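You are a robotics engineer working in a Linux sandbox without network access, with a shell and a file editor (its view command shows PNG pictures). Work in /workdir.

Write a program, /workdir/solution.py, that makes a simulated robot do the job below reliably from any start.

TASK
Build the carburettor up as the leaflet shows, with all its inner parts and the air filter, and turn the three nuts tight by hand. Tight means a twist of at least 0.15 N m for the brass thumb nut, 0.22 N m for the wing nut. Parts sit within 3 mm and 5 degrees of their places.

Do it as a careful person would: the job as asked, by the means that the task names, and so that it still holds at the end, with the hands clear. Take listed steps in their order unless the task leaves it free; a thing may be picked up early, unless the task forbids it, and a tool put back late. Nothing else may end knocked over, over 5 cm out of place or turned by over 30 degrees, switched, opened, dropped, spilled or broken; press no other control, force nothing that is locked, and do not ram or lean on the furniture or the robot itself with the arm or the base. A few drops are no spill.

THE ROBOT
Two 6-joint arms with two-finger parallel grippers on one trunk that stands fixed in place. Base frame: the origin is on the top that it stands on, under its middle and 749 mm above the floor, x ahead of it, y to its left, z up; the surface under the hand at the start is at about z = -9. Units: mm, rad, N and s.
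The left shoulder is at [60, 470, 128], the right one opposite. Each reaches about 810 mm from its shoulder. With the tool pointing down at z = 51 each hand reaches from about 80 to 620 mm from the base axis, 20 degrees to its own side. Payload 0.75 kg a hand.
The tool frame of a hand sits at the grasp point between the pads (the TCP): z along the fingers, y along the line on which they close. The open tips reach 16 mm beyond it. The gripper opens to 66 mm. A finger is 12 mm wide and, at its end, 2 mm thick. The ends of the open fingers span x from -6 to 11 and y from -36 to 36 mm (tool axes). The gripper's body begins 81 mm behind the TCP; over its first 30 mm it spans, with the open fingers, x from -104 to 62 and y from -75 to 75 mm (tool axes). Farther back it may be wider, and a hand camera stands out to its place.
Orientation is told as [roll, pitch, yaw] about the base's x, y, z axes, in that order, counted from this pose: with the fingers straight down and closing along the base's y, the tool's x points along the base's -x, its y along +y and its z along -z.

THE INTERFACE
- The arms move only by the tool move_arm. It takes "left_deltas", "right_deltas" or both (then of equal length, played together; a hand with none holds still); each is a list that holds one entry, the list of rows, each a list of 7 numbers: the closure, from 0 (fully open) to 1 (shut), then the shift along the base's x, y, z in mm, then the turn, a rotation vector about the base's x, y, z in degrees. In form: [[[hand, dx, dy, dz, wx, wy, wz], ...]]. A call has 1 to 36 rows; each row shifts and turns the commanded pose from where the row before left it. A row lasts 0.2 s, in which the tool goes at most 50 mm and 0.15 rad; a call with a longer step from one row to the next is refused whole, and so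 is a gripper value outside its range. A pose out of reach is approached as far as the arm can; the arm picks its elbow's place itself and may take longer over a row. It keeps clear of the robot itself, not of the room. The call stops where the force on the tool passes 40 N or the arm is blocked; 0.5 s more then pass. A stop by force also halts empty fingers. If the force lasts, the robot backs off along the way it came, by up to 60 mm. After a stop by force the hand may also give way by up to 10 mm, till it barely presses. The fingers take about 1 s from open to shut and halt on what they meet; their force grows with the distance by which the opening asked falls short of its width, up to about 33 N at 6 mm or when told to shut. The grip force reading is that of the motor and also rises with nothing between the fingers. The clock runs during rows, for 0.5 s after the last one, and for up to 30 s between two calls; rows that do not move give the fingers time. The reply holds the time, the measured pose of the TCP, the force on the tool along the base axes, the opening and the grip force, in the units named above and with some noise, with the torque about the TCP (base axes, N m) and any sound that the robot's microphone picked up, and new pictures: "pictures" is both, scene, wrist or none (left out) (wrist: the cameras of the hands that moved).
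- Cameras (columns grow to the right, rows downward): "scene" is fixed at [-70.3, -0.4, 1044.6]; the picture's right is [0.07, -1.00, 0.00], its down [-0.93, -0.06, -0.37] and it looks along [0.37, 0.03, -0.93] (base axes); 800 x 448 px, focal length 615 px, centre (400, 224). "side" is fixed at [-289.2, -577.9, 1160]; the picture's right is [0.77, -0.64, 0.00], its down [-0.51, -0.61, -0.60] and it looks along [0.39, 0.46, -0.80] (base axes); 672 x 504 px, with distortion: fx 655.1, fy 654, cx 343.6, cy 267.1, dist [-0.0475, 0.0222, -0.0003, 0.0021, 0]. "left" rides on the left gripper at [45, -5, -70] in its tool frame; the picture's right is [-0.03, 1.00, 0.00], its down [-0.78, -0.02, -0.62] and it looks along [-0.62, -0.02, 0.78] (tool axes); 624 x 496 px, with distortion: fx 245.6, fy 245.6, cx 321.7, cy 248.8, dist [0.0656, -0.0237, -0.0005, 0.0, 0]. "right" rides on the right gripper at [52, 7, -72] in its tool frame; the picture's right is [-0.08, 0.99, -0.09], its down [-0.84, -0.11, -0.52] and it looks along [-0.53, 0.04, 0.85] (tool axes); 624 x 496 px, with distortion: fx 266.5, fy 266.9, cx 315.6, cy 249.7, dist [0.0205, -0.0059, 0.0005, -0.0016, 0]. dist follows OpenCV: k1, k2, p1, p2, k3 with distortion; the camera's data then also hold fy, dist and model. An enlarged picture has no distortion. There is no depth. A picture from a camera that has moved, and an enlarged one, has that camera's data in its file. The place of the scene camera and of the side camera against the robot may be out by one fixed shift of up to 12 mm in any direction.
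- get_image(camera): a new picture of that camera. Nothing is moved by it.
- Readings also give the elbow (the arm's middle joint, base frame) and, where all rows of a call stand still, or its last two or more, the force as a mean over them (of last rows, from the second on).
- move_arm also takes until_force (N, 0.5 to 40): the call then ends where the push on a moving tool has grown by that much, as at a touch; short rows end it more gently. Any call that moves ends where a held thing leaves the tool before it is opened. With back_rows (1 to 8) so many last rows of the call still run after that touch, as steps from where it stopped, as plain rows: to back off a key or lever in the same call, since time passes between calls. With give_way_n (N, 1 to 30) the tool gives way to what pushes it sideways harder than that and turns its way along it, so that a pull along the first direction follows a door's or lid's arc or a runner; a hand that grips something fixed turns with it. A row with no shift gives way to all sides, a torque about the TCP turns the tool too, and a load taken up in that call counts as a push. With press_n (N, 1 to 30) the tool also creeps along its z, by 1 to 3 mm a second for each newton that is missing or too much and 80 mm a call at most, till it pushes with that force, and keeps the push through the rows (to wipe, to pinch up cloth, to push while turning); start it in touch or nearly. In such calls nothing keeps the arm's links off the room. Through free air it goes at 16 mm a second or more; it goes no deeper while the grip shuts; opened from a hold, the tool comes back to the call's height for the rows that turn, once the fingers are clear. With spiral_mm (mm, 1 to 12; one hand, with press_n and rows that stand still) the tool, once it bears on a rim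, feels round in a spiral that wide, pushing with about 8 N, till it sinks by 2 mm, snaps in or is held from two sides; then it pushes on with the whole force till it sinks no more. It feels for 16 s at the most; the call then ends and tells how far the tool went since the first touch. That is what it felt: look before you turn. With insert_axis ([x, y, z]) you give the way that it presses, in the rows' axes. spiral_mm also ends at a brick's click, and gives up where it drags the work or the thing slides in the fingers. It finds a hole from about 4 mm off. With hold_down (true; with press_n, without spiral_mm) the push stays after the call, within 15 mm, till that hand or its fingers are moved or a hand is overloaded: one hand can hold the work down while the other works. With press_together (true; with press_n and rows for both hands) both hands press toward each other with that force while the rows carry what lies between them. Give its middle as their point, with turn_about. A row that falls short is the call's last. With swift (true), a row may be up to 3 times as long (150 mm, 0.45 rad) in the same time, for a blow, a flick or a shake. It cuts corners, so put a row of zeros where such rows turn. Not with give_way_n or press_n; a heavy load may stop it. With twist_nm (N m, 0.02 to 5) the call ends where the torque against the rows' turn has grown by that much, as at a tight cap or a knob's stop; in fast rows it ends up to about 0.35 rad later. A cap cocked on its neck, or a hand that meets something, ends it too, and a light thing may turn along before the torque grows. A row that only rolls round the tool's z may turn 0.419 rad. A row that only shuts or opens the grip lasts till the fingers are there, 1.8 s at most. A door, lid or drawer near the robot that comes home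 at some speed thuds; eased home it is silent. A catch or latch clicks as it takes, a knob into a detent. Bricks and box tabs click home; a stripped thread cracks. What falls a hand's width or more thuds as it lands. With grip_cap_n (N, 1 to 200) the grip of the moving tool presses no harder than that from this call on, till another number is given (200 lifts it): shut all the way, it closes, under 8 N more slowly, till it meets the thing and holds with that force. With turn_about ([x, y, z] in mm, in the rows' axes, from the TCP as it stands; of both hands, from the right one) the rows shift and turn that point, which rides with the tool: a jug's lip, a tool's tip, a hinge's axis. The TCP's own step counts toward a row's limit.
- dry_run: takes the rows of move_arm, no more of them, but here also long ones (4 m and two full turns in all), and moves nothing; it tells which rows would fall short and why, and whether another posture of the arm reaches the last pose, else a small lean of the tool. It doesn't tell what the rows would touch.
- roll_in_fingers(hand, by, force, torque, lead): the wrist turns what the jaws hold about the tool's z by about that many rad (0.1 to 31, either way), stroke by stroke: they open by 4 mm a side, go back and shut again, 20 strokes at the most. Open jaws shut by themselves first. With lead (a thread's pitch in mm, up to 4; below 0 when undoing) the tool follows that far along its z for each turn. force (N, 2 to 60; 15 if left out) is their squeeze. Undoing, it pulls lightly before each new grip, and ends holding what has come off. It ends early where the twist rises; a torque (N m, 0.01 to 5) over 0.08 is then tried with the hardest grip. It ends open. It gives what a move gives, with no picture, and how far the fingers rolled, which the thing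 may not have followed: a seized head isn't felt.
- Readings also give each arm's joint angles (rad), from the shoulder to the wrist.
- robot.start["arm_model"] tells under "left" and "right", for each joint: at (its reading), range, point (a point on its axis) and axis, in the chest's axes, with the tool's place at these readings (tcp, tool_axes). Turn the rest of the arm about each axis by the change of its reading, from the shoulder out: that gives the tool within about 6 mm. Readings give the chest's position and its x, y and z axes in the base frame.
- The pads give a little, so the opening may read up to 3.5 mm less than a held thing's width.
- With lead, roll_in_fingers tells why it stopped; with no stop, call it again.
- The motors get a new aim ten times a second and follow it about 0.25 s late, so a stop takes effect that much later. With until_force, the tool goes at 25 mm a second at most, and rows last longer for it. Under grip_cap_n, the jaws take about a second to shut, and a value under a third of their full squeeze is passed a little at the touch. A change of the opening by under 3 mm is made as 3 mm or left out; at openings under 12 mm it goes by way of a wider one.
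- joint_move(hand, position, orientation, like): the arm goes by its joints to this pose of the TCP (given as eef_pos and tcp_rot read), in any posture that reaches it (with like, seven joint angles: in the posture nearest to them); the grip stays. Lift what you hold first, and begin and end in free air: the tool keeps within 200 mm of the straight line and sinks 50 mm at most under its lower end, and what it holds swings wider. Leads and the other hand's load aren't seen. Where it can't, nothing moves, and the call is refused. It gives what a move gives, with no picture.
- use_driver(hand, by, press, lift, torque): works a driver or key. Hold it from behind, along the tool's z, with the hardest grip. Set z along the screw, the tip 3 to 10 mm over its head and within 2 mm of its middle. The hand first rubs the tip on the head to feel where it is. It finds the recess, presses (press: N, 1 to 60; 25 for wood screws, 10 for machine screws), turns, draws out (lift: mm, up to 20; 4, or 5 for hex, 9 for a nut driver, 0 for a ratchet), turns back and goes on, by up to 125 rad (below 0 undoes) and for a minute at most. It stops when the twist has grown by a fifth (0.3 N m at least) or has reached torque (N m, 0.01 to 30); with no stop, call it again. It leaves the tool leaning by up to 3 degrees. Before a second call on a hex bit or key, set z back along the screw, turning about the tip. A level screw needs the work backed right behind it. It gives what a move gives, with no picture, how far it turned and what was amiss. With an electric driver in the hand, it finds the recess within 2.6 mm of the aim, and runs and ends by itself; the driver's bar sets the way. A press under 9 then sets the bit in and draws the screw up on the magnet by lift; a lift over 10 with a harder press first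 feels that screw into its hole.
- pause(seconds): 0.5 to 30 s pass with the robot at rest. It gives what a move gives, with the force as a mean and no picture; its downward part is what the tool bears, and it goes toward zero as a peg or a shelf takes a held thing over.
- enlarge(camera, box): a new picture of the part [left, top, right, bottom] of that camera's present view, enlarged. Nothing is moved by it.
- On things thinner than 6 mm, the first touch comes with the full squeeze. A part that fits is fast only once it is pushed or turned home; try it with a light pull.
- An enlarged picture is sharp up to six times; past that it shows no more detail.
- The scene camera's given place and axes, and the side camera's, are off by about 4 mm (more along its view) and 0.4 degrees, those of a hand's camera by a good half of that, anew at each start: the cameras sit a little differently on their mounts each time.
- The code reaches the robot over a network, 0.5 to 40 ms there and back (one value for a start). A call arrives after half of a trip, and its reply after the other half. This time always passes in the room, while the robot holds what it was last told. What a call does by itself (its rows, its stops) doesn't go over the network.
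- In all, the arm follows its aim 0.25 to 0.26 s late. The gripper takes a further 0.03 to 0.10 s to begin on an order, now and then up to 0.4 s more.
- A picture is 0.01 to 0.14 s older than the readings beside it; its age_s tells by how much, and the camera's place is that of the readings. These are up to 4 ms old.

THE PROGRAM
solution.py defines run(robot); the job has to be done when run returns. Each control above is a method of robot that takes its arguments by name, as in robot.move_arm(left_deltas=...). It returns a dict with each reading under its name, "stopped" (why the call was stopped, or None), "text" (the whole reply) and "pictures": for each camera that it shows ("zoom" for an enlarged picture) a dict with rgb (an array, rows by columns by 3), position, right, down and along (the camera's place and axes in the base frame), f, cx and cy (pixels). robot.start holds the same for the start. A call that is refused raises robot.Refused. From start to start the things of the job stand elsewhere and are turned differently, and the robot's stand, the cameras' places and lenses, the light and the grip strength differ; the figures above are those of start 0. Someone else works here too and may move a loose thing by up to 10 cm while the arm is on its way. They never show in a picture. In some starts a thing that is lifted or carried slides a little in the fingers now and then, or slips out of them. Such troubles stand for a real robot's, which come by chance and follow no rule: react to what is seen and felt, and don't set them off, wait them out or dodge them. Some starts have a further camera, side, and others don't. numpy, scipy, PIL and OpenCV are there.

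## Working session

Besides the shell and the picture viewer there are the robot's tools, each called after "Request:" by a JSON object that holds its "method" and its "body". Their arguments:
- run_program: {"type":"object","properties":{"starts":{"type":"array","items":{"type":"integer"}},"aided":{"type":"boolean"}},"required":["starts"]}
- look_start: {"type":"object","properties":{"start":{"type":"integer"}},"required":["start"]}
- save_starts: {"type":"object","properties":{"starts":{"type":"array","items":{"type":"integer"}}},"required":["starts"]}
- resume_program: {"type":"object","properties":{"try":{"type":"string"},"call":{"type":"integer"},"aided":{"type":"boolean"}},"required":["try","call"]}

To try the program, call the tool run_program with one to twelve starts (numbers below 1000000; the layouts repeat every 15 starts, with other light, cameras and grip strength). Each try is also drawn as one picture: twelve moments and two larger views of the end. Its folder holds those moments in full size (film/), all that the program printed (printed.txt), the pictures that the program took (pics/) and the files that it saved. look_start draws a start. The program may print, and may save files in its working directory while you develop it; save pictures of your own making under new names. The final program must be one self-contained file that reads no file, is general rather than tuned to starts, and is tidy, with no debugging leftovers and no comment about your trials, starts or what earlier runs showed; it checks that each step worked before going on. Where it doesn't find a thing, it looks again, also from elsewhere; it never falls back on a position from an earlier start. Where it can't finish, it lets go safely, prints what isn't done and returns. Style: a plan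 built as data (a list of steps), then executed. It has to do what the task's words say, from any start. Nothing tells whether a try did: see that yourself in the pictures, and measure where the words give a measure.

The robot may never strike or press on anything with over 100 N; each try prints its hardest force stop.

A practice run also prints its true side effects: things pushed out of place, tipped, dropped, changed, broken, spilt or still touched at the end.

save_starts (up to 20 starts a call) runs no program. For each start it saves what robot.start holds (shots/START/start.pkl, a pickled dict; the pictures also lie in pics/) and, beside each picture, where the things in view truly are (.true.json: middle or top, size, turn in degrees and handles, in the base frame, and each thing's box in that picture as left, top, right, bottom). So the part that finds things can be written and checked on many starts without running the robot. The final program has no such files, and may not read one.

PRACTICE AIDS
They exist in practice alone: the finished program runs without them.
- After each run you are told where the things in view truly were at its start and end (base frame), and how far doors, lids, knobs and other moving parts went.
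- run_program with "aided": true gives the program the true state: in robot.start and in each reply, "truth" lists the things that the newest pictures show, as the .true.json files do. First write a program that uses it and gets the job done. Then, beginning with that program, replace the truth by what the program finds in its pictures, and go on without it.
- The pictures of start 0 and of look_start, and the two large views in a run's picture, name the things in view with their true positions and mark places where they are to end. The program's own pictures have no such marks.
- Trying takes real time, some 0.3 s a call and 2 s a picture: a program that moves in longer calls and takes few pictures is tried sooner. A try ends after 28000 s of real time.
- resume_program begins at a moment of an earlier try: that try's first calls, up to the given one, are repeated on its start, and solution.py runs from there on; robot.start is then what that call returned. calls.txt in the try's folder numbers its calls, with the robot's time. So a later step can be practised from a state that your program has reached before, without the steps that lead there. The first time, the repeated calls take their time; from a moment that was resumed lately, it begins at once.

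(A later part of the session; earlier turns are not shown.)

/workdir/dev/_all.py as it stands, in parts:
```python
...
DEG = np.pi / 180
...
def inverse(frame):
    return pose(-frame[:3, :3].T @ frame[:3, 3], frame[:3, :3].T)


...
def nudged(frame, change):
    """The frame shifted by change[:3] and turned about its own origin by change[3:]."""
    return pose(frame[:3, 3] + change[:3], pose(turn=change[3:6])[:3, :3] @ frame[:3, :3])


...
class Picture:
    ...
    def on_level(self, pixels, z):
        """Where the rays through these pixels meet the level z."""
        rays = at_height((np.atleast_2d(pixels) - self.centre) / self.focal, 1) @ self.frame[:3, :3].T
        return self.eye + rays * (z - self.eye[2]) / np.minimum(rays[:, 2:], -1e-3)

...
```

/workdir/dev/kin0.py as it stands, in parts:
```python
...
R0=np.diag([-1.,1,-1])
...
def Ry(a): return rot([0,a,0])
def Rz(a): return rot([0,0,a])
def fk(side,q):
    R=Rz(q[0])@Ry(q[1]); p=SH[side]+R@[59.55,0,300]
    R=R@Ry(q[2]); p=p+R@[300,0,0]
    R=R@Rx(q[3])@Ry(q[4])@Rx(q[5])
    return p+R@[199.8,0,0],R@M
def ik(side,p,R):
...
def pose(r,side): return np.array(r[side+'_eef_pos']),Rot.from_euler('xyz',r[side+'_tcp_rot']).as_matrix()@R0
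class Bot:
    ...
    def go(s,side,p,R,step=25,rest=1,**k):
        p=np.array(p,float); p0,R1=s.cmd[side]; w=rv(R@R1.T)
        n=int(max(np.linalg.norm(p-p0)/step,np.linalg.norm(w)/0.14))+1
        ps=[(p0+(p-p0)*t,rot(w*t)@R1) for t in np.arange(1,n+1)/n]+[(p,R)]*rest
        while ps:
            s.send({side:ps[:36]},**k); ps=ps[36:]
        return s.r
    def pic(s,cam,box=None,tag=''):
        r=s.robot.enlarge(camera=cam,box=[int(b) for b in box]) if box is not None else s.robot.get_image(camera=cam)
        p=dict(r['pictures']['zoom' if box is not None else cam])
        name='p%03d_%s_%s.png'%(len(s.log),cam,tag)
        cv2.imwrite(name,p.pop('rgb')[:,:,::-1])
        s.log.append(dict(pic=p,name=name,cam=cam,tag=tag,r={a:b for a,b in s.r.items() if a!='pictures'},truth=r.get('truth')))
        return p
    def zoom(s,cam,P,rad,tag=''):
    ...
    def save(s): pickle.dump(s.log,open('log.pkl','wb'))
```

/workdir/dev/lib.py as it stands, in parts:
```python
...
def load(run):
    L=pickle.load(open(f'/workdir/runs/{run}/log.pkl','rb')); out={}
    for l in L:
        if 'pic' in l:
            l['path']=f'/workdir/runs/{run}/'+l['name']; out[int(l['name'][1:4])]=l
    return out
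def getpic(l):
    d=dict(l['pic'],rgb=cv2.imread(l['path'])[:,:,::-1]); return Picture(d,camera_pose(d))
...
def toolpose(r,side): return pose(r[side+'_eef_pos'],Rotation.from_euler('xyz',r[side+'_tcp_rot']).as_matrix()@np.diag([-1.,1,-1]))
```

```bash
cd /workdir && cat dev/kin0.py dev/t1.py dev/t3.py dev/t4.py solution.py m.py
```

```text
import numpy as np, cv2, time, pickle
from scipy.spatial.transform import Rotation as Rot
R0=np.diag([-1.,1,-1])
SH={'left':np.array([60,470,128.]),'right':np.array([60,-470,128.])}
M=np.array([[0,0,1.],[0,1,0],[-1,0,0]])
def rot(v): return Rot.from_rotvec(v).as_matrix()
def rv(R): return Rot.from_matrix(R).as_rotvec()
def Rx(a): return rot([a,0,0])
def Ry(a): return rot([0,a,0])
def Rz(a): return rot([0,0,a])
def fk(side,q):
    R=Rz(q[0])@Ry(q[1]); p=SH[side]+R@[59.55,0,300]
    R=R@Ry(q[2]); p=p+R@[300,0,0]
    R=R@Rx(q[3])@Ry(q[4])@Rx(q[5])
    return p+R@[199.8,0,0],R@M
def ik(side,p,R):
    w=p-199.8*R[:,2]-SH[side]
    q0=np.arctan2(w[1],w[0]); r=np.hypot(w[0],w[1]); d=np.hypot(r,w[2])
    a=np.hypot(59.55,300); b=300
    if d>a+b-1: return None
    el=np.arctan2(w[2],r)
    ua=el+np.arccos((a*a+d*d-b*b)/(2*a*d)); fa=el-np.arccos((b*b+d*d-a*a)/(2*b*d))
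    q1=np.arctan2(300,59.55)-ua; q2=-fa-q1
    W=(Rz(q0)@Ry(q1+q2)).T@R@M.T
    return np.r_[q0,q1,q2,Rot.from_matrix(W).as_euler('XYX')]
def pose(r,side): return np.array(r[side+'_eef_pos']),Rot.from_euler('xyz',r[side+'_tcp_rot']).as_matrix()@R0
class Bot:
    def __init__(s,robot):
        s.robot=robot; s.r=robot.start; s.cmd={k:pose(s.r,k) for k in SH}; s.g={k:0 for k in SH}; s.log=[]
    def rows(s,side,poses):
        out=[]
        for p,R in poses:
            p0,R1=s.cmd[side]
            out.append([float(x) for x in [s.g[side],*(p-p0),*np.degrees(rv(R@R1.T))]]); s.cmd[side]=(p,R)
        return out
    def send(s,d,**k):
        s.r=s.robot.move_arm(**{side+'_deltas':[s.rows(side,ps)] for side,ps in d.items()},**k)
        if s.r['stopped']: print('STOP',s.r['stopped'])
        s.log.append(dict(cmd=dict(s.cmd),r={a:b for a,b in s.r.items() if a!='pictures'}))
        return s.r
    def go(s,side,p,R,step=25,rest=1,**k):
        p=np.array(p,float); p0,R1=s.cmd[side]; w=rv(R@R1.T)
        n=int(max(np.linalg.norm(p-p0)/step,np.linalg.norm(w)/0.14))+1
        ps=[(p0+(p-p0)*t,rot(w*t)@R1) for t in np.arange(1,n+1)/n]+[(p,R)]*rest
        while ps:
            s.send({side:ps[:36]},**k); ps=ps[36:]
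        return s.r
    def pic(s,cam,box=None,tag=''):
        r=s.robot.enlarge(camera=cam,box=[int(b) for b in box]) if box is not None else s.robot.get_image(camera=cam)
        p=dict(r['pictures']['zoom' if box is not None else cam])
        name='p%03d_%s_%s.png'%(len(s.log),cam,tag)
        cv2.imwrite(name,p.pop('rgb')[:,:,::-1])
        s.log.append(dict(pic=p,name=name,cam=cam,tag=tag,r={a:b for a,b in s.r.items() if a!='pictures'},truth=r.get('truth')))
        return p
    def zoom(s,cam,P,rad,tag=''):
        c=s.robot.start['pictures'][cam]; H,W=c['rgb'].shape[:2]
        A=np.array([c['right'],c['down'],c['along']]); o=np.array(c['position'])
        if cam in SH:
            p0,R1=pose(s.robot.start,cam); p,R=pose(s.r,cam); D=R@R1.T
            A=A@D.T; o=p+D@(o-p0)
        v=A@(np.array(P)-o); u=c['f']*v[:2]/v[2]+[c['cx'],c['cy']]
        h=min(max(c['f']*rad/v[2],H/12),H/2); w=h*W/H
        u=np.clip(u,[w,h],[W-w,H-h])
        return s.pic(cam,[u[0]-w,u[1]-h,u[0]+w,u[1]+h],tag)
    def save(s): pickle.dump(s.log,open('log.pkl','wb'))
from lib import *
BODY=[Prism('grey',-34,0,Outline(69,49,8),(*pair(18.3,23,-25),*pair(8.6,53,-9),*pair(4.6,12,1),Outline(38,15,0,0,29))),
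 *[Prism('grey',0,30,c,bevel=.5) for c in pair(3,57,34)]]
S=Solid(BODY,.934)
def chamfer(p):
    g=p.smooth; gx=cv2.Sobel(g,cv2.CV_32F,1,0)/4; gy=cv2.Sobel(g,cv2.CV_32F,0,1)/4
    a=(gx*gx).sum(2);b=(gy*gy).sum(2);c=(gx*gy).sum(2); th=.5*np.arctan2(2*c,a-b); m=np.sqrt(np.hypot(a-b,2*c))
    e=cv2.Canny((20*m*np.cos(th)).astype(np.int16),(20*m*np.sin(th)).astype(np.int16),20*3,20*6,L2gradient=True)>0
    return np.array([cv2.distanceTransform((~(e&(np.cos(2*(th-k*np.pi/12))>np.cos(.55)))).astype(np.uint8),cv2.DIST_L2,3) for k in range(12)])
def search(S,T,p,D,rad,step,yaws,zs=(0,)):
    g=np.arange(-rad,rad+.1,step); O=np.array(np.meshgrid(g,g,zs)).reshape(3,-1).T; best=(-1,None)
    for y in yaws:
        F=nudged(T,np.r_[0,0,0,0,0,y]); P,A,w=S.edges(F,p); i=np.linspace(0,len(P)-1,120).astype(int); P,A,w=P[i],A[i],w[i]
        n=p.normals(P,A); k=np.rint(np.arctan2(n[:,1],n[:,0])/np.pi*12).astype(int)%12
        r,c,ok=p.cells(p.project(P+O[:,None])); tol=step*1.5*p.pixels_per_mm(T[:3,3])
        s=(np.clip(1-D[k,r,c]/tol,0,1)*ok)@w/w.sum(); j=s.argmax()
        if s[j]>best[0]: best=(s[j],nudged(F,np.r_[O[j],0,0,0]))
    return best
if __name__=='__main__':
  L=load('006_start22'); T=upright(312,78,52,-97*DEG); ims=[]; out={}
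  for i,l in L.items():
    if l['tag'] not in('cal','body'): continue
    t=time.time(); p=getpic(l); D=chamfer(p)
    s,F=search(S,T,p,D,45,3,np.arange(-9,10,3)*DEG,(-10,0,10)); t1=time.time()
    f=fit(S,F,p,[20]*3+[.1]*3,6); f=fit(S,f.frame,p,[20]*3+[.1]*3,2)
    print(i,l['cam'],'%.2f %.2f'%(s,f.support),difference(f.frame,T)*[1,1,1,57.3,57.3,57.3],'%.2f %.2f'%(t1-t,time.time()-t1))
    ims.append(draw(p,[(S,f.frame)],str(i))); out[i]=(inverse(f.frame)@p.frame,f.support)
  pickle.dump(out,open('cal22.pkl','wb'))
  sheet(ims[1:10])
from t1 import *
BODY=[Prism('grey',-30,0,Outline(69,49,8),(*pair(18.25,23,-25),*pair(8.5,53,-9),*pair(4.4,12,1),Outline(38,15,0,0,29)),blind=True),
 *[Prism('grey',0,25.7,c) for c in pair(3,57,34)],Prism('blue',-70,-66.3,Outline(80,60.8))]
for run,T,sc in(('006_start22',upright(312,88,58,-97*DEG),.934),('006_start23',upright(266,66,59,-90*DEG),.947)):
  S=Solid(BODY,sc); L=load(run); out={}
  for i,l in L.items():
    if l['tag'] not in('cal','body'): continue
    p=getpic(l); D=chamfer(p)
    s,F=search(S,T,p,D,39,3,np.arange(-6,7,3)*DEG,(-24,-12,0,12))
    f=fit(S,F,p,[20]*3+[.1]*3,6); f=fit(S,f.frame,p,[20]*3+[.1]*3,5);f=fit(S,f.frame,p,[20]*3+[.1]*3,2)
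    sd=np.sqrt(np.diag(np.linalg.inv(f.information[:6,:6]+1e-6*np.eye(6))))*[1,1,1,57.3,57.3,57.3]
    if i%10==0 or i<20: print(i,l['cam'],'%.2f %.2f'%(s,f.support),difference(f.frame,T)*[1,1,1,57.3,57.3,57.3],sd)
    out[i]=(inverse(f.frame)@p.frame,f.support,s)
  pickle.dump(out,open(run+'.pkl','wb'))
from lib import *
import kin0 as K
def chain(side,q,ln=np.zeros(4)):
    T=pose(K.SH[side]); out=[]
    for off,ax,a in zip([(0,0,0),(0,0,0),(59.55,0,300+ln[0]),(200+ln[1],0,0),(100,0,0),(70+ln[2],0,0)],[2,1,1,0,1,0],q):
        T=T@pose(off,np.eye(3)[ax]*a); out.append((T,T[:3,ax]))
    return T@pose((129.8,0,0),K.M),out
def torque(side,q):
    _,o=chain(side,q); m=[0,.8,.79,.32,.41,.9]; c=[(0,0,0),(12,0,206),(105,0,0),(51,0,0),(47,0,10),(45,0,15)]
    P=[apply(T,x) for (T,_),x in zip(o,c)]
    return np.array([sum(np.cross(P[k]-o[j][0][:3,3],[0,0,-9.81e-3*m[k]])@o[j][1] for k in range(j,6)) for j in range(6)])
for run,T0 in(('006_start22',upright(312,88,58,-97*DEG)),('006_start23',upright(266,66,59,-90*DEG))):
 L=load(run); C=pickle.load(open(run+'.pkl','rb'))
 for side in('left','right'):
  D=[]
  for i,(c,sup,s) in C.items():
    l=L[i]
    if l['cam']==side and sup>.6 and s>.45:
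        T=toolpose(l['r'],side); q=K.ik(side,T[:3,3],T[:3,:3])
        if q is not None: D.append((q,inverse(T)@camera_pose(l['pic']),c,torque(side,q),i))
  if len(D)<8: continue
  groups=dict(off=[.05]*6,eye=[2.5]*3+[.005]*3,body=[20,20,20,.03],scale=[.03],comp=[1e-6,.01,.02,.05,.05,.05],link=[2]*3,gain=[.02]*6,base=[.02,.02])
  for use in(['off','eye','body','scale'],['off','eye','body','scale','comp'],['off','eye','body','scale','comp','link','base'],list(groups)):
    sd=np.concatenate([np.array(v)*(1 if k in use else 1e-6) for k,v in groups.items()]); idx=np.cumsum([0]+[len(v) for v in groups.values()])
    def res(x,full=False):
        g={k:(x*sd)[idx[i]:idx[i+1]] for i,k in enumerate(groups)}; B=nudged(T0,np.r_[g['body'][:3],g['base'],g['body'][3]]); R=[]
        for q,E,c,tq,_ in D:
            cam=chain(side,q+g['off']+g['comp']*tq+g['gain']*q,g['link'])[0]@nudged(E,g['eye']); cc=c.copy(); cc[:3,3]*=1+g['scale'][0]
            R.append(difference(cam@inverse(cc),B))
        R=np.array(R)*[1,1,1,57.3,57.3,57.3]
        if full: return R,g
        return np.r_[(R/[.5,.5,.5,.15,.15,.1]).ravel(),x]
    r=least_squares(res,np.zeros(len(sd)),loss='soft_l1',f_scale=2); R,g=res(r.x,True)
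    print(run,side,len(D),use[4:],'rms',R.std(0))
    if len(use)==5: print('   ',{k:(g[k]*(57.3 if k in('off','comp') else 100 if k=='scale' else 1)).round(2).tolist() for k in use})
import numpy as np, cv2, time, pickle
from scipy.spatial.transform import Rotation as Rot
R0=np.diag([-1.,1,-1])
SH={'left':np.array([60,470,128.]),'right':np.array([60,-470,128.])}
M=np.array([[0,0,1.],[0,1,0],[-1,0,0]])
def rot(v): return Rot.from_rotvec(v).as_matrix()
def rv(R): return Rot.from_matrix(R).as_rotvec()
def Rx(a): return rot([a,0,0])
def Ry(a): return rot([0,a,0])
def Rz(a): return rot([0,0,a])
def fk(side,q):
    R=Rz(q[0])@Ry(q[1]); p=SH[side]+R@[59.55,0,300]
    R=R@Ry(q[2]); p=p+R@[300,0,0]
    R=R@Rx(q[3])@Ry(q[4])@Rx(q[5])
    return p+R@[199.8,0,0],R@M
def ik(side,p,R):
    w=p-199.8*R[:,2]-SH[side]
    q0=np.arctan2(w[1],w[0]); r=np.hypot(w[0],w[1]); d=np.hypot(r,w[2])
    a=np.hypot(59.55,300); b=300
    if d>a+b-1: return None
    el=np.arctan2(w[2],r)
    ua=el+np.arccos((a*a+d*d-b*b)/(2*a*d)); fa=el-np.arccos((b*b+d*d-a*a)/(2*b*d))
    q1=np.arctan2(300,59.55)-ua; q2=-fa-q1
    W=(Rz(q0)@Ry(q1+q2)).T@R@M.T
    return np.r_[q0,q1,q2,Rot.from_matrix(W).as_euler('XYX')]
def pose(r,side): return np.array(r[side+'_eef_pos']),Rot.from_euler('xyz',r[side+'_tcp_rot']).as_matrix()@R0
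class Bot:
    def __init__(s,robot):
        s.robot=robot; s.r=robot.start; s.cmd={k:pose(s.r,k) for k in SH}; s.g={k:0 for k in SH}; s.log=[]
    def rows(s,side,poses):
        out=[]
        for p,R in poses:
            p0,R1=s.cmd[side]
            out.append([float(x) for x in [s.g[side],*(p-p0),*np.degrees(rv(R@R1.T))]]); s.cmd[side]=(p,R)
        return out
    def send(s,d,**k):
        s.r=s.robot.move_arm(**{side+'_deltas':[s.rows(side,ps)] for side,ps in d.items()},**k)
        if s.r['stopped']: print('STOP',s.r['stopped'])
        s.log.append(dict(cmd=dict(s.cmd),r={a:b for a,b in s.r.items() if a!='pictures'}))
        return s.r
    def go(s,side,p,R,step=25,rest=1,**k):
        p=np.array(p,float); p0,R1=s.cmd[side]; w=rv(R@R1.T)
        n=int(max(np.linalg.norm(p-p0)/step,np.linalg.norm(w)/0.14))+1
        ps=[(p0+(p-p0)*t,rot(w*t)@R1) for t in np.arange(1,n+1)/n]+[(p,R)]*rest
        while ps:
            s.send({side:ps[:36]},**k); ps=ps[36:]
        return s.r
    def pic(s,cam,box=None,tag=''):
        r=s.robot.enlarge(camera=cam,box=[int(b) for b in box]) if box is not None else s.robot.get_image(camera=cam)
        p=dict(r['pictures']['zoom' if box is not None else cam])
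        name='p%03d_%s_%s.png'%(len(s.log),cam,tag)
        cv2.imwrite(name,p.pop('rgb')[:,:,::-1])
        s.log.append(dict(pic=p,name=name,cam=cam,tag=tag,r={a:b for a,b in s.r.items() if a!='pictures'},truth=r.get('truth')))
        return p
    def zoom(s,cam,P,rad,tag=''):
        c=s.robot.start['pictures'][cam]; H,W=c['rgb'].shape[:2]
        A=np.array([c['right'],c['down'],c['along']]); o=np.array(c['position'])
        if cam in SH:
            p0,R1=pose(s.robot.start,cam); p,R=pose(s.r,cam); D=R@R1.T
            A=A@D.T; o=p+D@(o-p0)
        v=A@(np.array(P)-o); u=c['f']*v[:2]/v[2]+[c['cx'],c['cy']]
        h=min(max(c['f']*rad/v[2],H/12),H/2); w=h*W/H
        u=np.clip(u,[w,h],[W-w,H-h])
        return s.pic(cam,[u[0]-w,u[1]-h,u[0]+w,u[1]+h],tag)
    def save(s): pickle.dump(s.log,open('log.pkl','wb'))
def run(robot):
    b=Bot(robot); rng=np.random.default_rng(0)
    T={t['name']:t for t in (robot.start['truth']['things'] if isinstance(robot.start['truth'],dict) else robot.start['truth'])}
    pl=T['pump plunger']; yaw=np.radians(pl['yaw']); B=np.array(pl['centre'])+Rz(yaw)@[148,55,45]
    b.go('right',[300,-470,250],R0); b.go('left',[300,560,250],R0)
    for cam in('scene','side'):
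        b.pic(cam,None,'all')
        b.zoom(cam,B,85,'body')
        for n,t in T.items(): b.zoom(cam,t['centre'],max(t['size'])*.62,n.split()[-1] if 'tube' not in n else n.split()[1])
    for n,t in T.items():
        side='left' if t['centre'][1]>0 else 'right'; c=np.array(t['centre']); top=t['foot_top_z'][1]; big=max(t['size'])
        tag=n.split()[-1] if 'tube' not in n else n.split()[1]
        b.go(side,[*b.cmd[side][0][:2],160],R0); b.go(side,[c[0],c[1],160],R0)
        for y,fw,up in((0,10,40+big*.6),(90,-25,45+big*.3),(-90,-25,45+big*.3)):
            R=Rz(np.radians(y))
            b.go(side,np.r_[c[:2],max(top+up,75)]+R@[fw-big*.3,0,0],R@R0,rest=2)
            b.zoom(side,c,big*.6+15,tag)
        b.go(side,[*b.cmd[side][0][:2],160],b.cmd[side][1])
    b.go('right',[300,-400,200],R0)
    for side in SH:
        n=0
        while n<(36 if side=='left' else 20):
            R=rot(np.r_[rng.normal(0,.05 if n%2 else .25,2),0])@Rz(rng.uniform(-1.9,1.9))@R0
            a=np.radians(rng.uniform(20,42)); d=rng.uniform(170,330)
            p=B-R@(np.array([48,0,-72])+d*np.array([-np.sin(a),rng.uniform(-.3,.3),np.cos(a)]))
            q=ik(side,p,R)
            if a>np.radians(28) or q is None or p[2]<115 or p[0]>350 or p[0]<130 or q[4]>2.1 or q[2]<-1.1: continue
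            b.go(side,p,R,rest=2); b.zoom(side,B,105,'cal'); n+=1
        b.go(side,[300,400 if side=='left' else -400,200],R0)
        for g in(0,.5,1):
            b.g[side]=g; b.go(side,*b.cmd[side],rest=6); b.pic(side,None,'fing')
            b.zoom(side,pose(b.r,side)[0],40,'fing')
    b.save()
#!/usr/bin/env python3
"""montage: m.py out cols [scale] files..."""
import sys,cv2,numpy as np,os
out,cols=sys.argv[1],int(sys.argv[2]); fs=sys.argv[3:]; sc=1
try: sc=float(fs[0]); fs=fs[1:]
except ValueError: pass
ims=[]
for f in fs:
    m=cv2.imread(f)
    if m is None: print('missing',f); continue
    if sc!=1: m=cv2.resize(m,None,fx=sc,fy=sc,interpolation=cv2.INTER_AREA if sc<1 else cv2.INTER_CUBIC)
    t=f.replace('runs/','').replace('/pics','').replace('.png','').replace('.jpg','')[-40:]
    cv2.putText(m,t,(4,14),0,.45,(0,0,0),3); cv2.putText(m,t,(4,14),0,.45,(0,255,255),1)
    ims.append(m)
h=max(m.shape[0] for m in ims); w=max(m.shape[1] for m in ims)
rows=-(-len(ims)//cols)
M=np.zeros((rows*h,cols*w,3),np.uint8)
for i,m in enumerate(ims): M[i//cols*h:i//cols*h+m.shape[0],i%cols*w:i%cols*w+m.shape[1]]=m
cv2.imwrite('/workdir/v/'+out+'.png',M)
```

```bash
cd /workdir && ls runs/006_start22 | head -150 | tr '\n' ' '; ls shots/0 shots/0/pics; cat shots/0/pics/*scene*.true.json | head -60
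```

```text
calls.txt film film.png log.pkl p002_scene_all.png p003_scene_body.png p004_scene_emulsion.png p005_scene_spring.png p006_scene_plunger.png p007_scene_strainer.png p008_scene_choke.png p009_scene_venturi.png p010_scene_float.png p011_scene_gasket.png p012_scene_cover.png p013_scene_element.png p014_scene_lid.png p015_scene_nut.png p016_side_all.png p017_side_body.png p018_side_emulsion.png p019_side_spring.png p020_side_plunger.png p021_side_strainer.png p022_side_choke.png p023_side_venturi.png p024_side_float.png p025_side_gasket.png p026_side_cover.png p027_side_element.png p028_side_lid.png p029_side_nut.png p033_left_emulsion.png p035_left_emulsion.png p037_left_emulsion.png p042_left_spring.png p044_left_spring.png p046_left_spring.png p051_left_plunger.png p053_left_plunger.png p055_left_plunger.png p060_left_strainer.png p062_left_strainer.png p064_left_strainer.png p069_left_choke.png p071_left_choke.png p073_left_choke.png p078_left_venturi.png p080_left_venturi.png p082_left_venturi.png p087_left_float.png p089_left_float.png p091_left_float.png p096_right_gasket.png p098_right_gasket.png p100_right_gasket.png p105_right_cover.png p107_right_cover.png p109_right_cover.png p114_left_element.png p116_left_element.png p118_left_element.png p123_right_lid.png p125_right_lid.png p127_right_lid.png p132_right_nut.png p134_right_nut.png p136_right_nut.png p140_left_cal.png p142_left_cal.png p144_left_cal.png p146_left_cal.png p148_left_cal.png p150_left_cal.png p152_left_cal.png p154_left_cal.png p156_left_cal.png p158_left_cal.png p160_left_cal.png p162_left_cal.png p164_left_cal.png p166_left_cal.png p168_left_cal.png p170_left_cal.png p172_left_cal.png p174_left_cal.png p176_left_cal.png p178_left_cal.png p180_left_cal.png p182_left_cal.png p184_left_cal.png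 p186_left_cal.png p188_left_cal.png p190_left_cal.png p192_left_cal.png p194_left_cal.png p196_left_cal.png p198_left_cal.png p200_left_cal.png p202_left_cal.png p204_left_cal.png p206_left_cal.png p208_left_cal.png p210_left_cal.png p213_left_fing.png p214_left_fing.png p216_left_fing.png p217_left_fing.png p219_left_fing.png p220_left_fing.png p222_right_cal.png p224_right_cal.png p226_right_cal.png p228_right_cal.png p230_right_cal.png p232_right_cal.png p234_right_cal.png p236_right_cal.png p238_right_cal.png p240_right_cal.png p242_right_cal.png p244_right_cal.png p246_right_cal.png p248_right_cal.png p250_right_cal.png p252_right_cal.png p254_right_cal.png p256_right_cal.png p258_right_cal.png p260_right_cal.png p263_right_fing.png p264_right_fing.png p266_right_fing.png p267_right_fing.png p269_right_fing.png p270_right_fing.png pics printed.txt solution.py shots/0:
pics
start.pkl

shots/0/pics:
000_left.json
000_left.png
000_left.true.json
000_right.json
000_right.png
000_right.true.json
000_scene.json
000_scene.png
000_scene.true.json
000_side.json
000_side.png
000_side.true.json
{"time_s": 0.0, "things": [{"name": "brass emulsion tube", "centre": [250.0, 320.0, 13.0], "size": [12.0, 12.0, 37.0], "yaw": -96.0, "tilt": 0, "foot_top_z": [-5.0, 31.0], "box": [225, 252, 236, 263]}, {"name": "brass emulsion tube", "centre": [246.0, 284.0, 13.0], "size": [12.0, 12.0, 37.0], "yaw": -96.0, "tilt": 0, "foot_top_z": [-5.0, 31.0], "box": [245, 256, 255, 267]}, {"name": "pump spring", "centre": [242.0, 246.0, 3.0], "size": [15.0, 15.0, 16.0], "yaw": -96.0, "tilt": 0, "foot_top_z": [-5.0, 11.0], "box": [268, 262, 278, 272]}, {"name": "pump plunger", "centre": [239.0, 209.0, 5.0], "size": [16.0, 16.0, 21.0], "yaw": -96.0, "tilt": 0, "foot_top_z": [-5.0, 16.0], "box": [290, 265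, 299, 276]}, {"name": "fuel strainer", "centre": [256.0, 412.0, 9.0], "size": [16.0, 16.0, 36.0], "yaw": -95.0, "tilt": 0, "foot_top_z": [-9.0, 26.0], "box": [173, 245, 188, 259]}, {"name": "grey choke tube", "centre": [326.0, 205.0, 6.0], "size": [35.0, 35.0, 30.0], "yaw": -94.0, "tilt": 0, "foot_top_z": [-9.0, 20.0], "box": [291, 213, 313, 236]}, {"name": "grey choke tube", "centre": [323.0, 267.0, 6.0], "size": [35.0, 35.0, 30.0], "yaw": -100.0, "tilt": 0, "foot_top_z": [-9.0, 20.0], "box": [256, 212, 279, 235]}, {"name": "booster venturi", "centre": [333.0, 342.0, -2.0], "size": [35.0, 35.0, 15.0], "yaw": -91.0, "tilt": 0, "foot_top_z": [-9.0, 6.0], "box": [218, 207, 239, 227]}, {"name": "booster venturi", "centre": [368.0, 430.0, -2.0], "size": [35.0, 35.0, 15.0], "yaw": -94.0, "tilt": 0, "foot_top_z": [-9.0, 6.0], "box": [175, 187, 195, 206]}, {"name": "brass float", "centre": [421.0, 176.0, 6.0], "size": [72.0, 27.0, 31.0], "yaw": -69.0, "tilt": 0, "foot_top_z": [-9.0, 21.0], "box": [304, 165, 344, 190]}, {"name": "green gasket", "centre": [228.0, -121.0, 2.0], "size": [137.0, 98.0, 2.0], "yaw": -96.0, "tilt": 0, "foot_top_z": [2.0, 3.0], "box": [438, 257, 522, 322]}, {"name": "top cover", "centre": [166.0, -316.0, 28.0], "size": [137.0, 134.0, 76.0], "yaw": -118.0, "tilt": 0, "foot_top_z": [-9.0, 66.0], "box": [550, 308, 644, 372]}, {"name": "filter element", "centre": [445.0, 308.0, 10.0], "size": [119.0, 119.0, 38.0], "yaw": -109.0, "tilt": 0, "foot_top_z": [-9.0, 28.0], "box": [222, 129, 289, 194]}, {"name": "filter lid", "centre": [408.0, -123.0, -1.0], "size": [123.0, 123.0, 17.0], "yaw": -79.0, "tilt": 0, "foot_top_z": [-9.0, 8.0], "box": [461, 168, 515, 228]}, {"name": "brass thumb nut", "centre": [423.0, -258.0, 0.0], "size": [20.0, 20.0, 19.0], "yaw": -90.0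, "tilt": 0, "foot_top_z": [-9.0, 10.0], "box": [551, 187, 563, 200]}, {"name": "brass thumb nut", "centre": [378.0, -329.0, 0.0], "size": [20.0, 20.0, 19.0], "yaw": -124.0, "tilt": 0, "foot_top_z": [-9.0, 10.0], "box": [590, 212, 602, 225]}]}
```

View /workdir/start0/pics/000_scene.png

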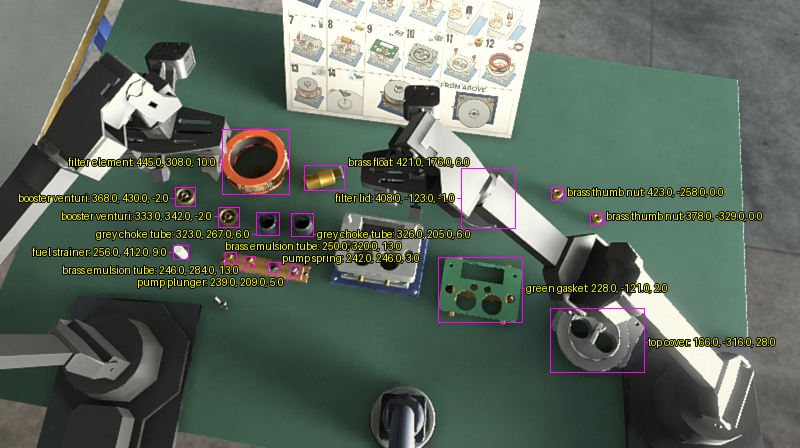

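```bash
cd /workdir && R=runs/006_start22; ./m.py a 4 0.75 $R/p069* $R/p071* $R/p078* $R/p080* $R/p033* $R/p044* $R/p053* $R/p062* $R/p087* $R/p089* $R/p091* $R/p134*; ./m.py b 3 0.9 $R/p096* $R/p098* $R/p105* $R/p107* $R/p109* $R/p116* $R/p125* $R/p214* $R/p217*
```

```text
(no output)
```

View /workdir/v/a.png

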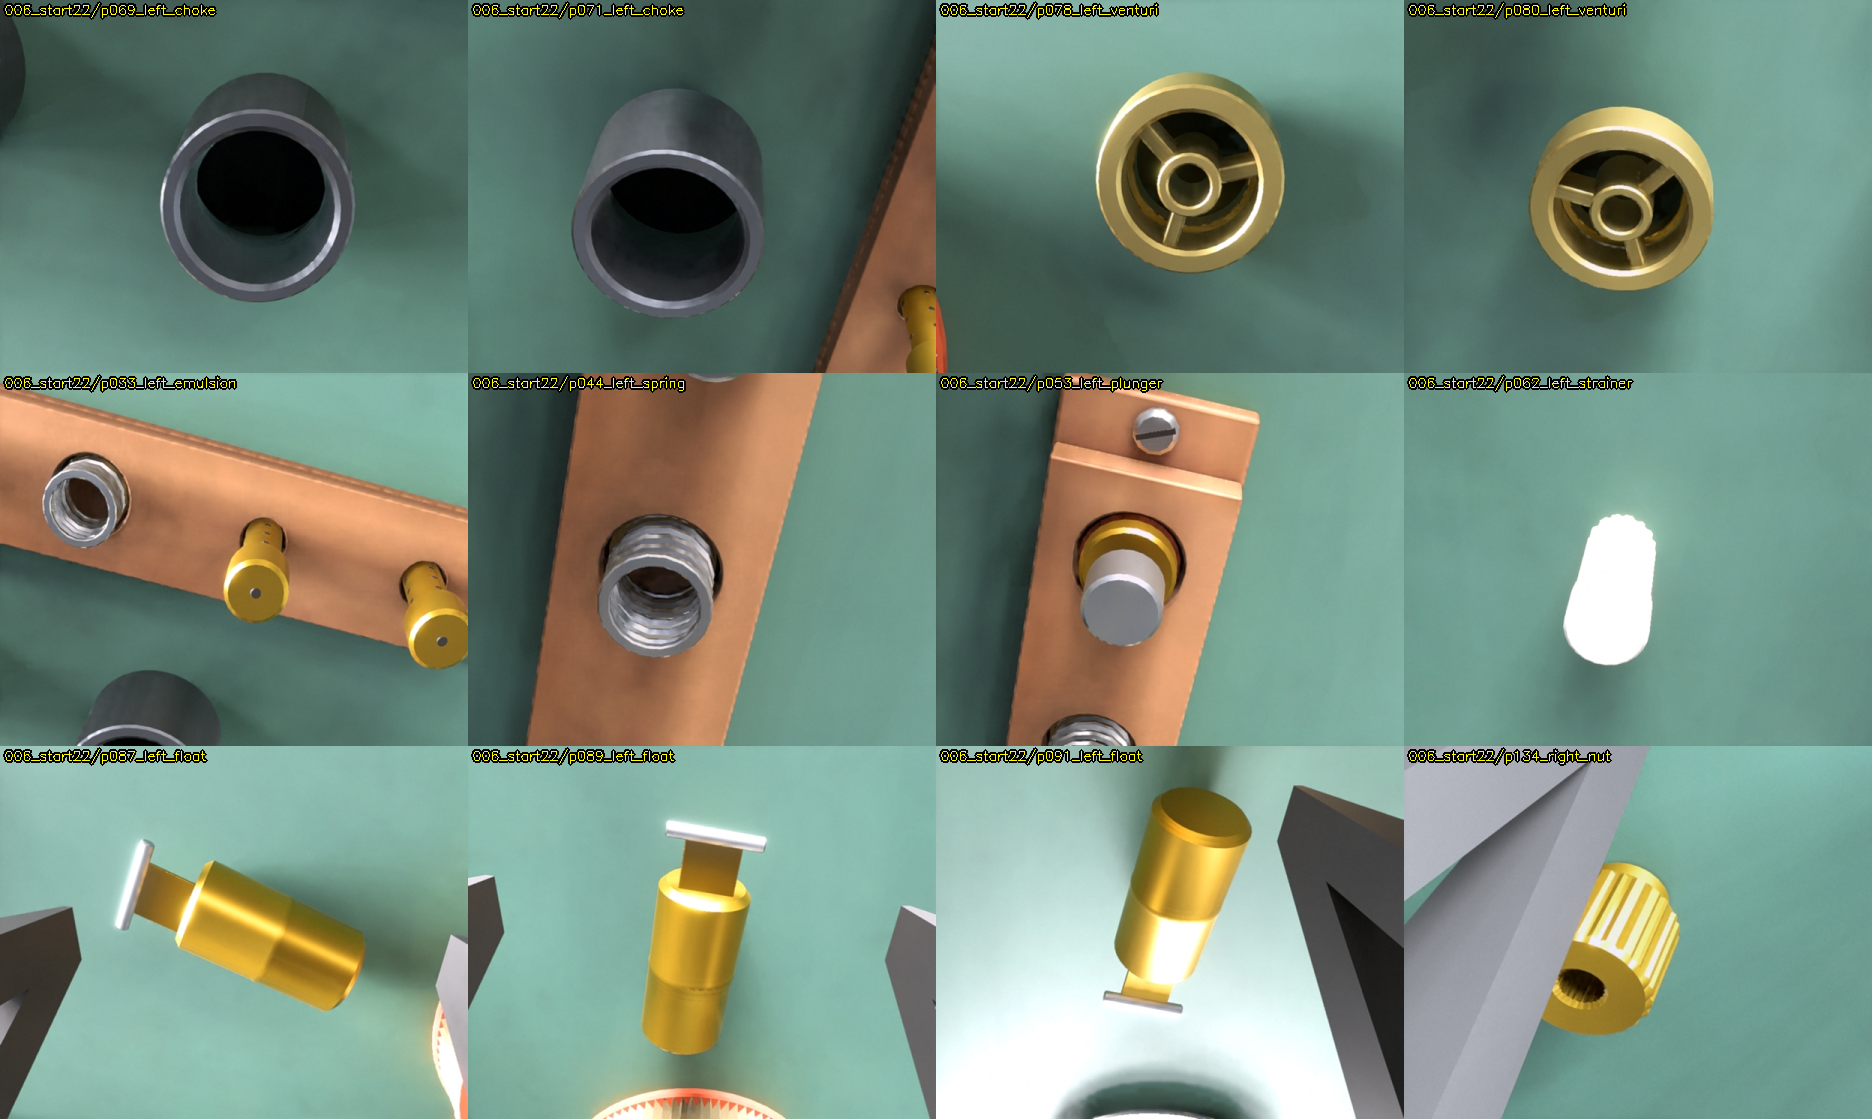

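View /workdir/v/b.png

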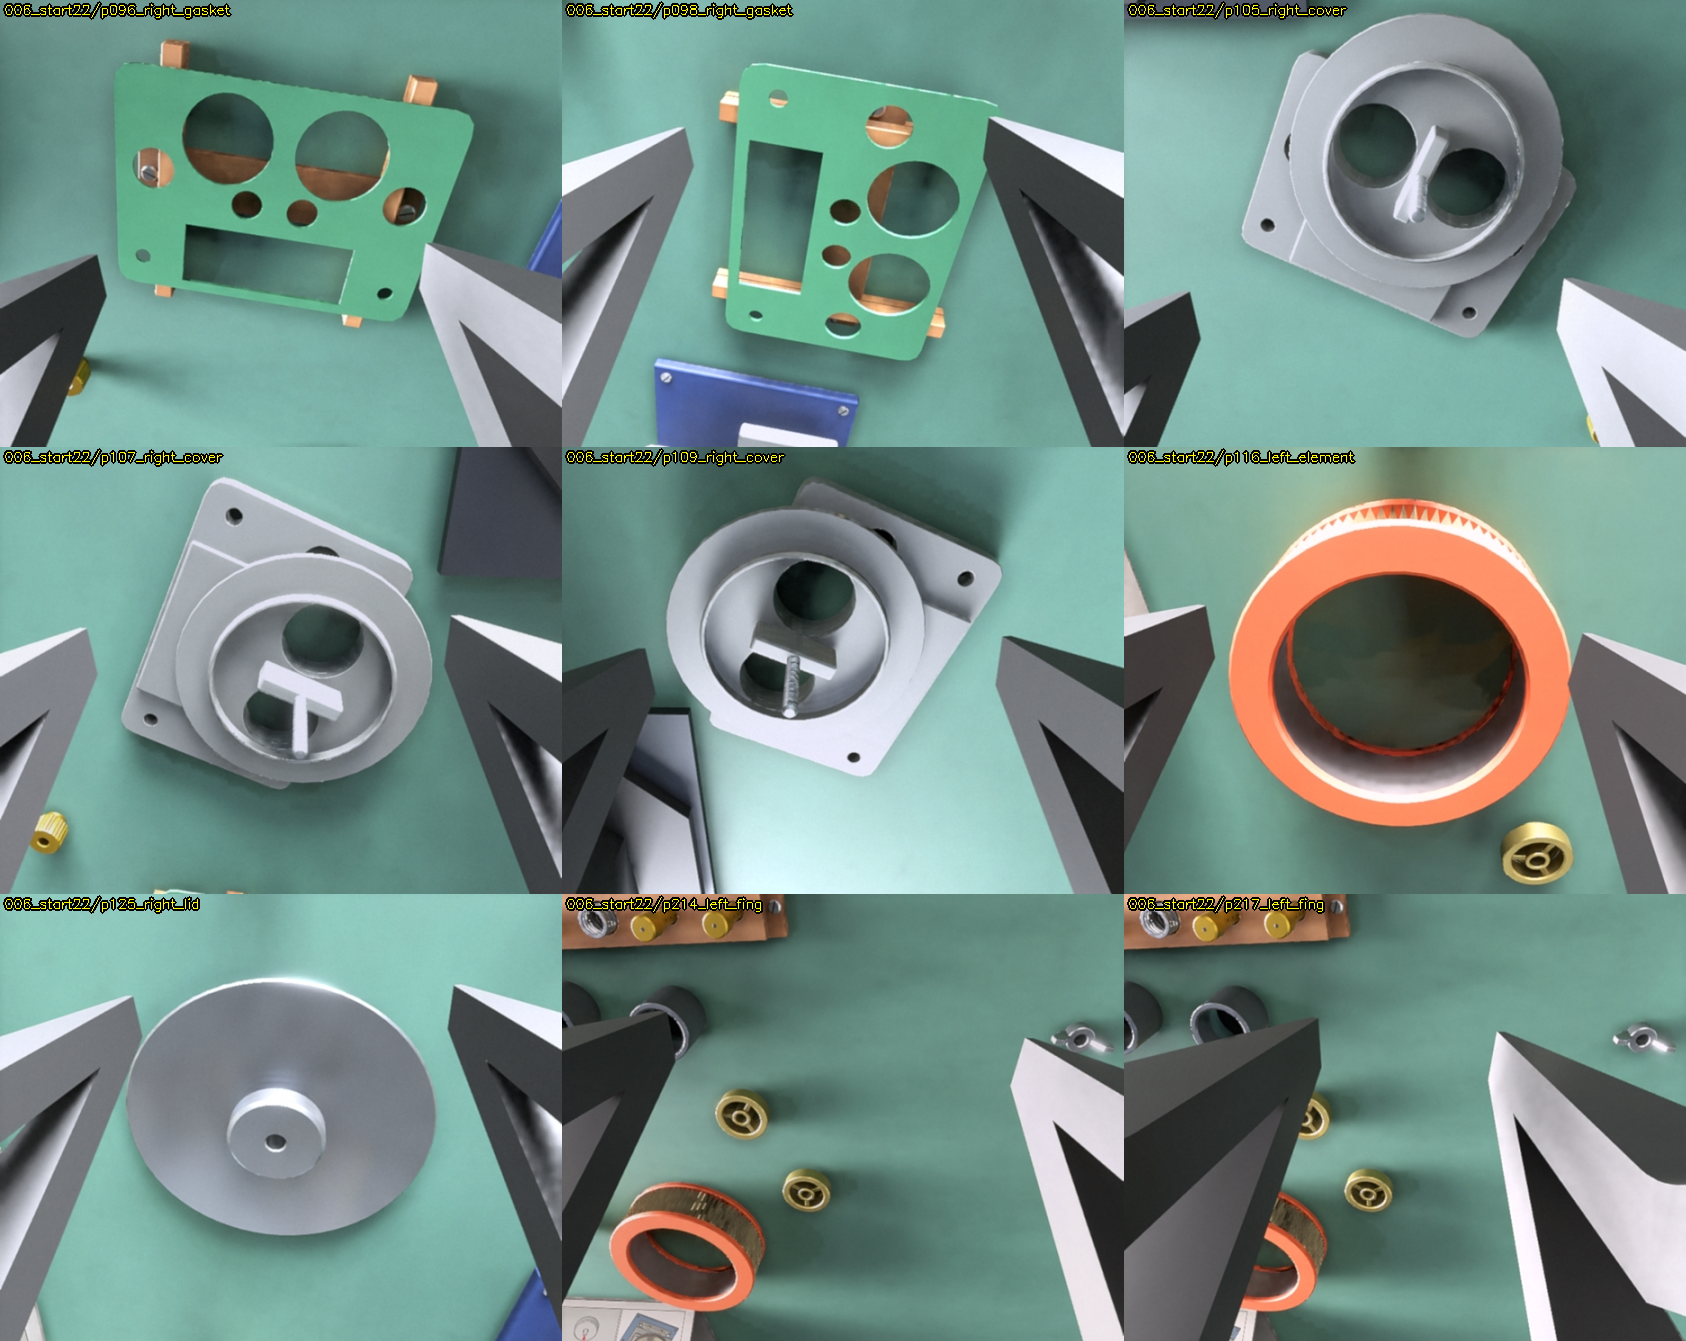

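```bash
cd /workdir/dev && cat > t6.py <<'E'
from lib import *
import kin0 as K, json
L=load('006_start22'); l=L[214]; p=getpic(l); T=toolpose(l['r'],'left'); q=K.ik('left',T[:3,3],T[:3,:3])
E=nudged(inverse(T)@p.frame,np.r_[-3.17,.48,2.47,0,0,0]); p.frame=pose(*K.fk('left',q+np.array([.57,-.76,-.48,-2.12,-1.14,-.74])*DEG))@E
print(p.on_level([578,162],5))
for i in range(15):
    d={}
    for c in('scene','side','left','right'):
        for t in json.load(open(f'../shots/{i}/pics/000_{c}.true.json'))['things']: d[t['name'],tuple(t['centre'])]=t
    print(i,' '.join('%s(%d,%d%s)'%(n.split()[-1][:3] if 'tube' not in n else n.split()[1][:3],*c[:2],',%d'%t['yaw'] if n.split()[-1] in('float','cover','gasket') else '') for (n,c),t in sorted(d.items()) if 'spring' not in n))
E
python t6.py
```

```text
[[390.32 496.45   5.  ]]
0 ven(333,342) ven(368,430) emu(246,284) emu(250,320) flo(421,176,-69) nut(378,-329) nut(423,-258) ele(445,308) lid(408,-123) str(256,412) gas(228,-121,-96) cho(323,267) cho(326,205) plu(239,209) cov(166,-316,-118)
1 ven(287,381) ven(306,466) emu(208,338) emu(216,371) flo(380,223,-119) nut(352,-250) nut(384,-154) ele(389,387) lid(281,-81) str(140,368) gas(150,-63,-111) cho(122,164) cho(140,305) plu(192,270) cov(50,-249,-110)
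2 ven(308,435) ven(310,343) emu(214,325) emu(220,359) flo(383,182,-88) nut(211,-233) nut(394,-224) ele(411,329) lid(337,-78) str(221,472) gas(163,-77,-100) cho(254,222) cho(286,272) plu(200,253) cov(82,-254,-91)
3 ven(134,282) ven(312,319) emu(201,261) emu(204,227) flo(369,57,-91) nut(343,-318) nut(475,-304) ele(446,262) lid(461,-137) str(149,222) gas(273,-172,-84) cho(183,60) cho(288,159) plu(213,155) cov(225,-381,-100)
4 ven(306,342) ven(419,412) emu(242,289) emu(245,323) flo(376,162,-79) nut(318,-151) nut(457,-186) ele(418,310) lid(418,-15) str(146,337) gas(140,-95,-102) cho(172,246) cho(298,217) plu(237,216) cov(212,-324,-91)
5 ven(190,352) ven(310,328) emu(253,273) emu(257,306) flo(402,159,-76) nut(337,-317) nut(418,-222) ele(411,278) lid(370,-124) str(148,377) gas(227,-131,-99) cho(301,188) cho(379,66) plu(244,202) cov(199,-334,-80)
6 ven(308,328) ven(341,393) emu(244,279) emu(246,312) flo(367,202,-102) nut(296,-262) nut(328,-331) ele(449,338) lid(388,-100) str(203,340) gas(241,-125,-94) cho(297,194) cho(424,127) plu(239,208) cov(182,-286,-86)
7 ven(402,302) ven(469,328) emu(285,302) emu(289,335) flo(489,99,-110) nut(360,-208) nut(469,-206) ele(515,222) lid(468,-75) str(237,419) gas(258,-102,-97) cho(324,218) cho(336,281) plu(276,231) cov(228,-317,-113)
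8 ven(268,340) ven(298,427) emu(213,279) emu(213,313) flo(398,217,-60) nut(335,-178) nut(364,-217) ele(410,362) lid(433,-88) str(92,273) gas(240,-125,-90) cho(168,152) cho(370,113) plu(214,207) cov(198,-305,-56)
9 ven(324,257) ven(339,391) emu(254,248) emu(257,283) flo(417,150,-70) nut(406,-285) nut(471,-279) ele(424,271) lid(370,-166) str(249,394) gas(200,-154,-99) cho(306,151) cho(392,45) plu(245,174) cov(219,-353,-74)
10 ven(262,308) ven(271,361) emu(184,343) emu(186,308) flo(328,265,-101) nut(313,-220) nut(470,-122) ele(380,396) lid(372,-70) str(50,327) gas(236,-94,-86) cho(267,229) cho(388,220) plu(191,234) cov(208,-297,-69)
11 ven(229,315) ven(274,243) emu(193,238) emu(196,204) flo(365,111,-96) nut(415,-251) nut(419,-334) ele(387,259) lid(444,-144) str(93,240) gas(263,-196,-84) cho(251,164) cho(401,11) plu(204,130) cov(247,-377,-118)
12 ven(186,346) ven(311,305) emu(237,260) emu(240,294) flo(439,72,-99) nut(374,-232) nut(474,-201) ele(404,278) lid(351,-134) str(240,377) gas(214,-144,-97) cho(287,222) cho(317,162) plu(228,189) cov(178,-309,-81)
13 ven(181,221) ven(314,267) emu(238,166) emu(240,201) flo(424,69,-123) nut(369,-353) nut(435,-305) ele(419,197) lid(426,-153) str(289,322) gas(245,-239,-92) cho(320,136) cho(398,-16) plu(235,92) cov(247,-410,-98)
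14 ven(355,350) ven(407,404) emu(249,369) emu(271,396) flo(309,195,-151) nut(89,-175) nut(163,-176) ele(458,253) lid(166,-24) str(176,443) gas(-75,126,-136) cho(131,267) cho(285,276) plu(203,311) cov(-91,-108,-137)
```

```bash
cd /workdir && cat dev/kin0.py > solution.py && cat >> solution.py <<'E'
def run(robot):
    b=Bot(robot)
    T={t['name']:t for t in (robot.start['truth']['things'] if isinstance(robot.start['truth'],dict) else robot.start['truth'])}
    pl=T['pump plunger']; yaw=np.radians(pl['yaw']); B=np.array(pl['centre'])+Rz(yaw)@[148,55,45]
    b.go('right',[330,-560,250],R0,step=45)
    b.go('left',[B[0]+30,B[1]+20,200],Rz(yaw+np.pi/2)@Ry(-.4)@R0,step=45,rest=2); b.pic('left',[112,60,512,378],'leaf')
    b.go('left',[300,660,250],Rz(.6)@R0,step=45,rest=2)
    for cam in('scene','side'):
        if cam not in robot.start['pictures']: continue
        H,W=robot.start['pictures'][cam]['rgb'].shape[:2]
        b.pic(cam,[0,0,W,H],'all'); z=2.8
        for t in np.linspace(0,H-H/z,3):
            for l in np.linspace(0,W-W/z,3): b.pic(cam,[l,t,l+W/z,t+H/z],'tile')
    if abs(pl['centre'][0]-276)<3:
        T={n:t['centre'] for n,t in T.items()}; T['wing wing']=[390,496,5]; T['body']=B
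        for n,c in T.items():
            side='left' if c[1]>0 else 'right'; c=np.array(c); tag=n.split()[-1] if 'tube' not in n else n.split()[1]
            if tag in('choke','spring'): continue
            big=85 if tag in('body','cover','gasket','lid','element') else 35
            for y,tl,d,z in [(0,.6,130,75)]+([(-60 if side=='left' else 60,.6,130,85)] if tag in('cover','float','wing') else [])+([(0,0,0,50),(90,0,0,50),(-80,0,0,50)] if tag=='wing' else [])+([(-90,0,0,110),(-90,.3,70,100),(80,0,0,110)] if tag=='body' else []):
                R=Rz(np.radians(y)); p=np.r_[c[:2],z]-R@[d,0,0]; R=R@Ry(-tl)@R0; q=ik(side,p,R)
                if tag in('body','gasket') and y==0: p[2]=100; p[0]+=20; R=Rz(-.8 if side=='left' else .8)@R; p[:2]=c[:2]+(Rz(-.8 if side=='left' else .8)@(p-c))[:2]; q=ik(side,p,R)
                if q is None or abs(q[2])>1.45 or q[4]>2.1 or abs(q[3])>2 or abs(q[5])>2.8: print('skip',tag,y); continue
                b.go(side,[*b.cmd[side][0][:2],170],b.cmd[side][1],step=45); b.go(side,[*p[:2],170],R,step=45); b.go(side,p,R,rest=2)
                b.zoom(side,c,big,tag)
            b.go(side,[*b.cmd[side][0][:2],170],b.cmd[side][1],step=45); b.go(side,[350,350 if side=='left' else -350,200],R0,step=45)
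    b.save()
E
```

```text
(no output)
```

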